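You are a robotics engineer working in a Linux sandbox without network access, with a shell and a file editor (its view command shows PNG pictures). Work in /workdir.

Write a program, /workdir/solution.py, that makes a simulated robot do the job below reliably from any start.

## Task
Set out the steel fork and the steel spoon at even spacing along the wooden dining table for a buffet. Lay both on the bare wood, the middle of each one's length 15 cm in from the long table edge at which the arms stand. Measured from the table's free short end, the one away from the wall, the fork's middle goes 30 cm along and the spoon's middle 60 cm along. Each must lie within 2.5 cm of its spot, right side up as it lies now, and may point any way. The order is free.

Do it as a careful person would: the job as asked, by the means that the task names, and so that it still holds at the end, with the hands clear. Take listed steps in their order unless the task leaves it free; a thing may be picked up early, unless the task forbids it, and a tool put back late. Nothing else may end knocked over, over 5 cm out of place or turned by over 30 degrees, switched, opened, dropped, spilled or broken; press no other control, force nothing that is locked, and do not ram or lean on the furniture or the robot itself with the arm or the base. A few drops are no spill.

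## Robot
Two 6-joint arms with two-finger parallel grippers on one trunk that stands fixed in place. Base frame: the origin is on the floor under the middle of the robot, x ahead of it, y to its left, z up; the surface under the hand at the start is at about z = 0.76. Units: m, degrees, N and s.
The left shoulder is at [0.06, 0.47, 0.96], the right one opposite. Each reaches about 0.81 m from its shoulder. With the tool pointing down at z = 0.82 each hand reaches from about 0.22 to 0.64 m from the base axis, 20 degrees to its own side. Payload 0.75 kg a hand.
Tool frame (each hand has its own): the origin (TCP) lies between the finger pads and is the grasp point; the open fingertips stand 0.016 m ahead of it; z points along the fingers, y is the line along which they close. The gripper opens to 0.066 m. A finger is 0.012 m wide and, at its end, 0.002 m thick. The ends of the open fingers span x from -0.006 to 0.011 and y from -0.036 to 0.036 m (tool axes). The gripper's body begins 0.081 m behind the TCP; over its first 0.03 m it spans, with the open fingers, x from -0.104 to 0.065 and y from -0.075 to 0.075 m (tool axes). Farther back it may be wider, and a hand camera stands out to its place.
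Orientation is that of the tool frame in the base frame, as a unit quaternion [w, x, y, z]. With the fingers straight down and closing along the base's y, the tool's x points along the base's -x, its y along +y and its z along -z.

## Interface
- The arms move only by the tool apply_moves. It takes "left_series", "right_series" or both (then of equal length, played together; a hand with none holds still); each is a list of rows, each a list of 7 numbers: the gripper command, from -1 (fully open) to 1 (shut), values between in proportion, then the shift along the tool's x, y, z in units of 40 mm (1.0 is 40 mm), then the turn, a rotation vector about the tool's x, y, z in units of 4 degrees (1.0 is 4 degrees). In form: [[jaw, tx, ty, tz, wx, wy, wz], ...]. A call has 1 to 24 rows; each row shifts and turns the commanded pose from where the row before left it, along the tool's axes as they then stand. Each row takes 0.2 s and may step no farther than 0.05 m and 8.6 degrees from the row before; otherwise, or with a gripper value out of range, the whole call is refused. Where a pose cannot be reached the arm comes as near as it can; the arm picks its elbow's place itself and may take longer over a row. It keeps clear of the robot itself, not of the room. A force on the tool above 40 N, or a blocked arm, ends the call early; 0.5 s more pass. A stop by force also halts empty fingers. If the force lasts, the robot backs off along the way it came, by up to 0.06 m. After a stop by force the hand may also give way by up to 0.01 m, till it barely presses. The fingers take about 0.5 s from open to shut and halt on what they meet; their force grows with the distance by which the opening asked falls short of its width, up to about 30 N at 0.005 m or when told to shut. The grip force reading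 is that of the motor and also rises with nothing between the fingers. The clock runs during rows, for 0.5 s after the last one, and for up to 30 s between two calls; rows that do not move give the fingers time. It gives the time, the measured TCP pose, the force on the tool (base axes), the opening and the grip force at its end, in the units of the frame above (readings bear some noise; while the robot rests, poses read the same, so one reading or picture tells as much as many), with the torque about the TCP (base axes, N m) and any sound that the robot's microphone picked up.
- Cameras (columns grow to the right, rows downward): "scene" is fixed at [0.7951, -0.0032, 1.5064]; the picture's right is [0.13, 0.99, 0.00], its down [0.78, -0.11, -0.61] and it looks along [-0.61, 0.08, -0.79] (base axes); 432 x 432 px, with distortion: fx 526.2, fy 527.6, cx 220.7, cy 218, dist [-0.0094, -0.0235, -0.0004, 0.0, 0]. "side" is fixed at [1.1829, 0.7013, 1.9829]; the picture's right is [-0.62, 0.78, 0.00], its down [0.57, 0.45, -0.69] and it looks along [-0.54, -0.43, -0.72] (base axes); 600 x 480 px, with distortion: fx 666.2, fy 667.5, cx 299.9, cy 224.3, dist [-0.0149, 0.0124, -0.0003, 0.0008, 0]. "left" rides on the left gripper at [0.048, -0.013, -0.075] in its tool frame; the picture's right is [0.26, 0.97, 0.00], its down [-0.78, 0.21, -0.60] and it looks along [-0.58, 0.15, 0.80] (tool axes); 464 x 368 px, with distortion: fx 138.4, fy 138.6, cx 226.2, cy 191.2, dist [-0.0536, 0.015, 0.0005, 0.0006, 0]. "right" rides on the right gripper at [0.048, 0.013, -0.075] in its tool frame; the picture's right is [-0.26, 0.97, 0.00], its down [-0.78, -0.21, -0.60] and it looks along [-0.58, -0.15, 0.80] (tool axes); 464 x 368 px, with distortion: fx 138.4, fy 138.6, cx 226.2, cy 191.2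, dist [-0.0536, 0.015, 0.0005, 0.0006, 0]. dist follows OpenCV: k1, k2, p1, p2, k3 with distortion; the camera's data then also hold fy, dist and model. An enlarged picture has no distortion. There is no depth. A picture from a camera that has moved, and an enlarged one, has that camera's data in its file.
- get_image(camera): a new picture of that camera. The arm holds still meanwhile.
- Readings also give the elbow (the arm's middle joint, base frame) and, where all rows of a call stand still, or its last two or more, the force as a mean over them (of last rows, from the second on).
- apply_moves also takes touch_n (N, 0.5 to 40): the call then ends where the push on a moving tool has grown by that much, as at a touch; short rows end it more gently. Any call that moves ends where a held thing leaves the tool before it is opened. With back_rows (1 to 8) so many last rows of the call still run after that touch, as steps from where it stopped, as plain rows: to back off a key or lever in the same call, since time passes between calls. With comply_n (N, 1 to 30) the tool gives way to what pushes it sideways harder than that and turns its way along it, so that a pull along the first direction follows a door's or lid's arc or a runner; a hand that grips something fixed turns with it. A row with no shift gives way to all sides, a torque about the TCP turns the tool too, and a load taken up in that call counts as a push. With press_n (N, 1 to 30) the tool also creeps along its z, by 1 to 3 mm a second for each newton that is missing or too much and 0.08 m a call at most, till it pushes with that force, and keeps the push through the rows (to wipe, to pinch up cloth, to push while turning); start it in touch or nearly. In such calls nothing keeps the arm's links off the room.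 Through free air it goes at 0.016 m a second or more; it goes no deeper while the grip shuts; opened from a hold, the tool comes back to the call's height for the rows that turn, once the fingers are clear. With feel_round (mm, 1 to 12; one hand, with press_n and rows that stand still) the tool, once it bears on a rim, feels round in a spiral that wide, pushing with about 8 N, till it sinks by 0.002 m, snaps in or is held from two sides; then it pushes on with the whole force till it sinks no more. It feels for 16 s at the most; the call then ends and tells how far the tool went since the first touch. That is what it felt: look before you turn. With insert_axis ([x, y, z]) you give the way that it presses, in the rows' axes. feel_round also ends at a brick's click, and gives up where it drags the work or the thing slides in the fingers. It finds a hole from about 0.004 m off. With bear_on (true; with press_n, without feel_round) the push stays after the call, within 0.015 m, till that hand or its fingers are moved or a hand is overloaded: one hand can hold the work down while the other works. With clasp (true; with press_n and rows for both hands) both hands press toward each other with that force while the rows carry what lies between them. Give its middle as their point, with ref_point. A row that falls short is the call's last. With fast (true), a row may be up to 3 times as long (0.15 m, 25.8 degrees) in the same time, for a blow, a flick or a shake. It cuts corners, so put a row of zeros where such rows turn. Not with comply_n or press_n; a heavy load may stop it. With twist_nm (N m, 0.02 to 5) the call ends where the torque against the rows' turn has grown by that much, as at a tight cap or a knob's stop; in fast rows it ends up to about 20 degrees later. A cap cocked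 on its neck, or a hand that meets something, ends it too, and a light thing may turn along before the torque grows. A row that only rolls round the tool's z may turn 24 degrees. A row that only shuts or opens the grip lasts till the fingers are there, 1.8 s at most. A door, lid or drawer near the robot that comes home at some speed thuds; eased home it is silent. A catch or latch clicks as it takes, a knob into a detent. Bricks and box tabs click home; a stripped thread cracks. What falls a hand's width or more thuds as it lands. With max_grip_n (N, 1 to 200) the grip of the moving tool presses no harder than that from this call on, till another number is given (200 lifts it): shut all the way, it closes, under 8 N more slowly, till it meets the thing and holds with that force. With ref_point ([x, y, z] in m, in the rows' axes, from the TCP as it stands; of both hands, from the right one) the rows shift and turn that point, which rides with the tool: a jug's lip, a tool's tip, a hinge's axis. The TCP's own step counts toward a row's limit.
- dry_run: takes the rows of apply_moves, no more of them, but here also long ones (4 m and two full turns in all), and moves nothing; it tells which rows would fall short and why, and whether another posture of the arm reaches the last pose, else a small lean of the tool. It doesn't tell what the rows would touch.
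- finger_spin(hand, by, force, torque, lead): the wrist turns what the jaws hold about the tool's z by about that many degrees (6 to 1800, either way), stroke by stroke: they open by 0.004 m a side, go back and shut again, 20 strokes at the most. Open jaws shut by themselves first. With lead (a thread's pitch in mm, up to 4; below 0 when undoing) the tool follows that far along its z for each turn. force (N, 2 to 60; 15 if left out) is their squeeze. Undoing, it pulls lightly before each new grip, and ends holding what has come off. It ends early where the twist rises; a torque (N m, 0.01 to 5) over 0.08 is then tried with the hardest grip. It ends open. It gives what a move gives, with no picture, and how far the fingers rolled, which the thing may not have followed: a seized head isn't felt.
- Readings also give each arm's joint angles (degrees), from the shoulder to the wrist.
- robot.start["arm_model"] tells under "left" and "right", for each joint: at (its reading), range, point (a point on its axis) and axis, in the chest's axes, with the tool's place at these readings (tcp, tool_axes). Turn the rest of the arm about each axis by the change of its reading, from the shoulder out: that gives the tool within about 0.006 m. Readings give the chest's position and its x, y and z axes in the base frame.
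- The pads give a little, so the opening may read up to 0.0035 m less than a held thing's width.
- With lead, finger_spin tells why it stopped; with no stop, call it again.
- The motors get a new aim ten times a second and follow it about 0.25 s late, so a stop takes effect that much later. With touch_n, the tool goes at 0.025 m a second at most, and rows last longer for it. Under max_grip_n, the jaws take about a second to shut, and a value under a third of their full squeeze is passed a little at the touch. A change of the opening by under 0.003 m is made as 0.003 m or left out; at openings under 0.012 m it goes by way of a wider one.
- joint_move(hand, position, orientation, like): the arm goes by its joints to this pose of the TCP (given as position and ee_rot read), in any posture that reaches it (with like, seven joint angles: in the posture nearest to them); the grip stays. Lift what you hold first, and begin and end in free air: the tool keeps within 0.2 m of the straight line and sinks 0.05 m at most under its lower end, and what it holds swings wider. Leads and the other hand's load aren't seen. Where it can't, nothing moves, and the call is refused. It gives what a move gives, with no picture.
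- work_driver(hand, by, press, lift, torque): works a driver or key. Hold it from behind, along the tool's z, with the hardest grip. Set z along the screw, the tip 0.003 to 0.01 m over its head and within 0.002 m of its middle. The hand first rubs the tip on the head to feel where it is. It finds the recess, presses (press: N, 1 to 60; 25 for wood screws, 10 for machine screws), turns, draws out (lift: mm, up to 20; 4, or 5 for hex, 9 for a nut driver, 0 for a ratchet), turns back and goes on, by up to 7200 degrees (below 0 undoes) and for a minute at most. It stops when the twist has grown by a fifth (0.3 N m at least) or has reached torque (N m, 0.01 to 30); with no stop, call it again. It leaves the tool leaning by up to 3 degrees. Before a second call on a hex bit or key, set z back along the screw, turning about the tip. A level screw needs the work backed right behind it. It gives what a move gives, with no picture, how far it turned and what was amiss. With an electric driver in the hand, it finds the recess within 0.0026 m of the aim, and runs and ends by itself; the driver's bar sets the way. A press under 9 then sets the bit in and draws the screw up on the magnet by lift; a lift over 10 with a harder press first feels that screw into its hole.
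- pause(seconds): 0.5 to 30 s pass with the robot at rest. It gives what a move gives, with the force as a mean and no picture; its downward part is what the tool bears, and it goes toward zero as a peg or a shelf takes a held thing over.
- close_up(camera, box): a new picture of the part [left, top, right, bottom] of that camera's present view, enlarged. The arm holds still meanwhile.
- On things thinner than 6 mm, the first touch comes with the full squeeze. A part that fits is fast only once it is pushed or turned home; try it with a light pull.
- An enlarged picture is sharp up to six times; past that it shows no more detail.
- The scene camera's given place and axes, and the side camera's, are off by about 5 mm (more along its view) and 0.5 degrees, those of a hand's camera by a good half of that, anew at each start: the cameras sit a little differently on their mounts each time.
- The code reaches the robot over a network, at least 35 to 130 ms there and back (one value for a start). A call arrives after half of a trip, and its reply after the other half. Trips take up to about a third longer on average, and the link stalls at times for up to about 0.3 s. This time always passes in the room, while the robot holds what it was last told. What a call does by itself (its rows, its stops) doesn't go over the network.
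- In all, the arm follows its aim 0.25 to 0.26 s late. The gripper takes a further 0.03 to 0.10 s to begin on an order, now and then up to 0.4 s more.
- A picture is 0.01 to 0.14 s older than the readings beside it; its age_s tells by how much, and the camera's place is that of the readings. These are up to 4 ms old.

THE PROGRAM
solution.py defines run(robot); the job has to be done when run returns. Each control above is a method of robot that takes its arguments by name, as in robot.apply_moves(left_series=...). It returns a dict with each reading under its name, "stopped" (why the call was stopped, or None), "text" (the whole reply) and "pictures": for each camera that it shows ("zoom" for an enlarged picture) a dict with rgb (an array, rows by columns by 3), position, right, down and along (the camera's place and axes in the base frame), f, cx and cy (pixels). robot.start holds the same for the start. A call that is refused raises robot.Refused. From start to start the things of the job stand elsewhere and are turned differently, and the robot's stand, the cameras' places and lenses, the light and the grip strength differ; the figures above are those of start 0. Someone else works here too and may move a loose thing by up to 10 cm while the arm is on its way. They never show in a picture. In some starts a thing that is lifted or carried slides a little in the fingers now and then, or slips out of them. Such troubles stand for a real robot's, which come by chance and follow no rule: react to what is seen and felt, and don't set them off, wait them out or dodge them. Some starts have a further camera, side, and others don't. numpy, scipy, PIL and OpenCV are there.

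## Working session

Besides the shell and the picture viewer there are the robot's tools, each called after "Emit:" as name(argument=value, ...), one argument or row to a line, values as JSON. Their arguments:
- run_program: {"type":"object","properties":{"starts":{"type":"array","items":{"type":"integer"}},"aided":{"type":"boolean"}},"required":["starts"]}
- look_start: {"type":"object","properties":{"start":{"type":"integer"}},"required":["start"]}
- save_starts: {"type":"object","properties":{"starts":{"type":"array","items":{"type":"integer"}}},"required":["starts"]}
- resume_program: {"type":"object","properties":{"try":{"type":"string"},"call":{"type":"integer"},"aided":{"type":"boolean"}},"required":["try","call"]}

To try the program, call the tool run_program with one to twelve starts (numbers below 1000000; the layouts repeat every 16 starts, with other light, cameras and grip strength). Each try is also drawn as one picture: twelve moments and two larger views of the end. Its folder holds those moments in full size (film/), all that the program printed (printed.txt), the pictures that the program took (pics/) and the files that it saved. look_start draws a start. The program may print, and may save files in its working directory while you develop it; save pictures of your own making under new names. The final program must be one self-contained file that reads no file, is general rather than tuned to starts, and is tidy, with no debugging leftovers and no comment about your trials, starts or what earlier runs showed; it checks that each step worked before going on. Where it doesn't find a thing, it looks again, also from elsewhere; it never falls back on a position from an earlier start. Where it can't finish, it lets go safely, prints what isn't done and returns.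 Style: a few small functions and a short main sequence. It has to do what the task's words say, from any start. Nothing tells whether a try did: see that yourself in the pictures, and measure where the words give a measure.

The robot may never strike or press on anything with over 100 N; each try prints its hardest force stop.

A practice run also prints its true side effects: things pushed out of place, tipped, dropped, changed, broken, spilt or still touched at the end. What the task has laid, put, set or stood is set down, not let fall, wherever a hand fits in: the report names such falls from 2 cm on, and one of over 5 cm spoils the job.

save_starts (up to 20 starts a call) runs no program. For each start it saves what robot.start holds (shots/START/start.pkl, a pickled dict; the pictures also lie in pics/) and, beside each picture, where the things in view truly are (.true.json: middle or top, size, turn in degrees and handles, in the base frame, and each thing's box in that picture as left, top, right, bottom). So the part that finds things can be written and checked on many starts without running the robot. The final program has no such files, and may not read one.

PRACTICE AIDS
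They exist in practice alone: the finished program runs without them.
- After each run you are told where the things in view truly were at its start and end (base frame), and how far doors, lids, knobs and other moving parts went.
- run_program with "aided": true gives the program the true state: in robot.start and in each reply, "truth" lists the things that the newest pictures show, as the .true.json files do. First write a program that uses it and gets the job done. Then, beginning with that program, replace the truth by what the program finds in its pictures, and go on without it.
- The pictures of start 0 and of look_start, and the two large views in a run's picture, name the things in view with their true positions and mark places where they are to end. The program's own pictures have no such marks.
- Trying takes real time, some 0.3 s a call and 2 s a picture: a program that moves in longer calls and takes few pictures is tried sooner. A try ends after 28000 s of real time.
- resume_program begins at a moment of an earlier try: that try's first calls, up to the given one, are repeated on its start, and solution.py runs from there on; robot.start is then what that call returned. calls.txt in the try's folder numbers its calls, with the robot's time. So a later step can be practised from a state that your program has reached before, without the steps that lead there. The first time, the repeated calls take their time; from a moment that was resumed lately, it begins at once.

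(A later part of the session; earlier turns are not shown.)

View /workdir/updown.png

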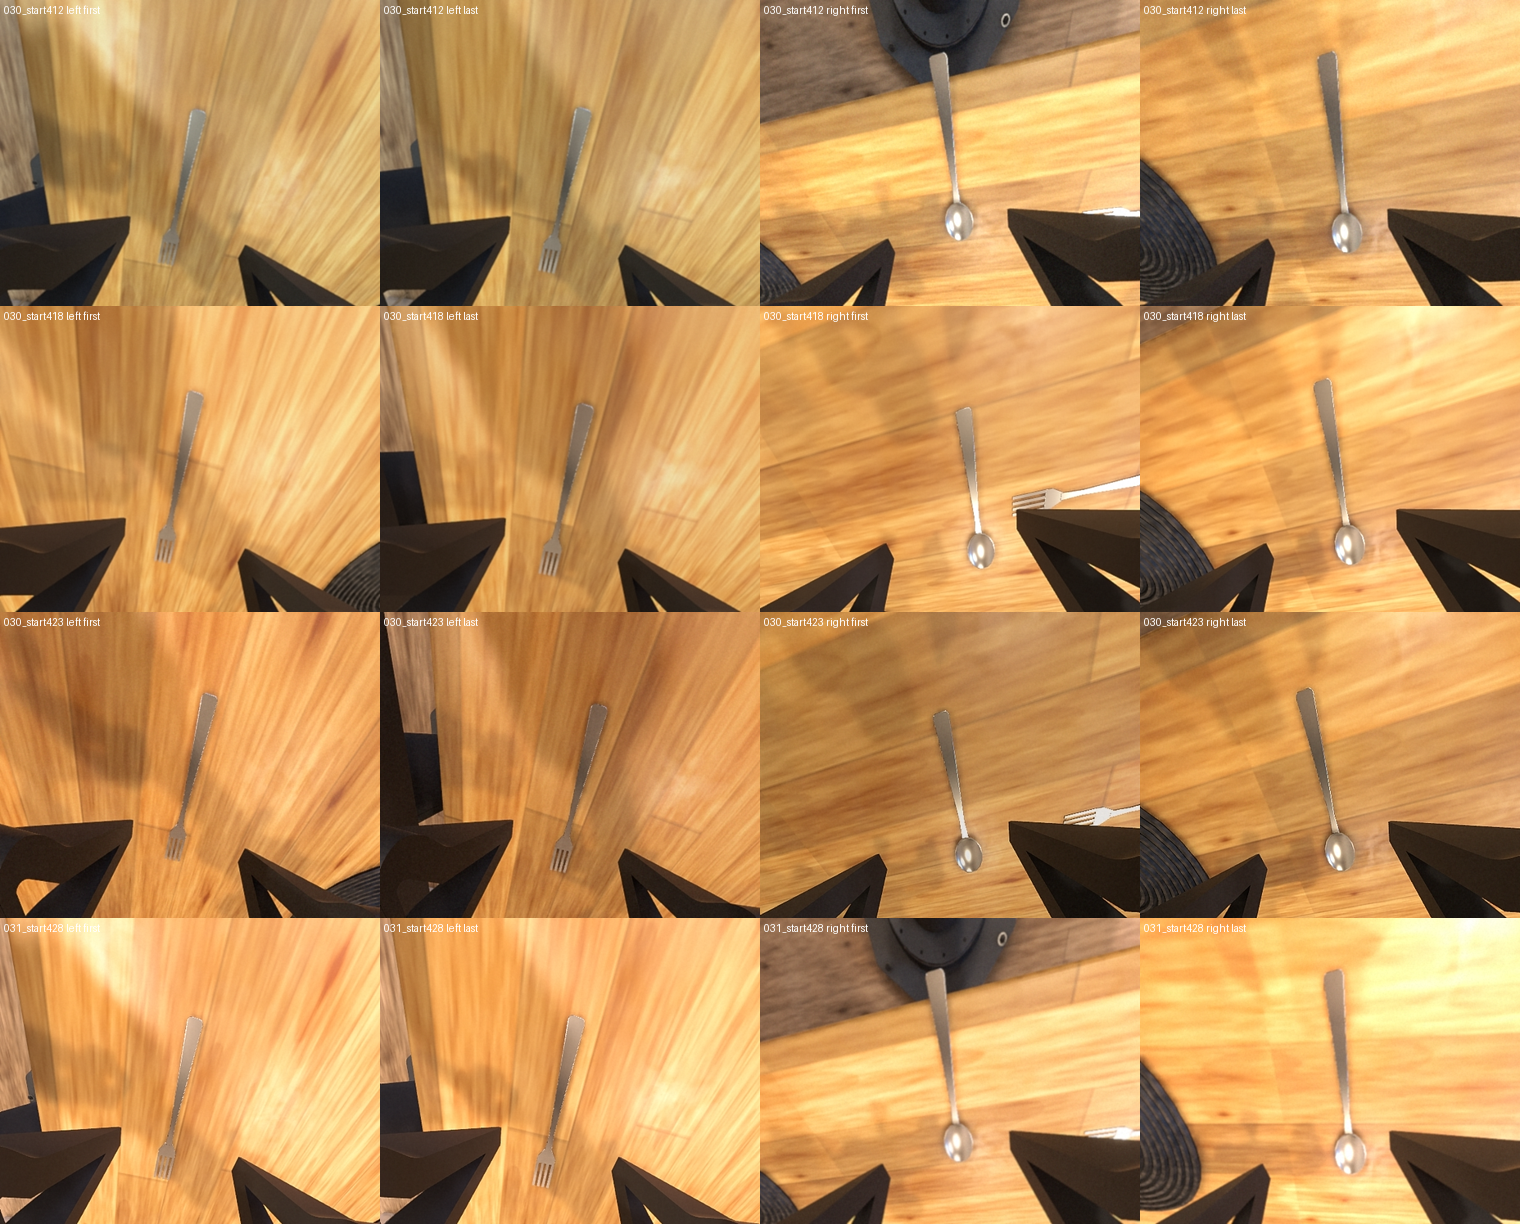

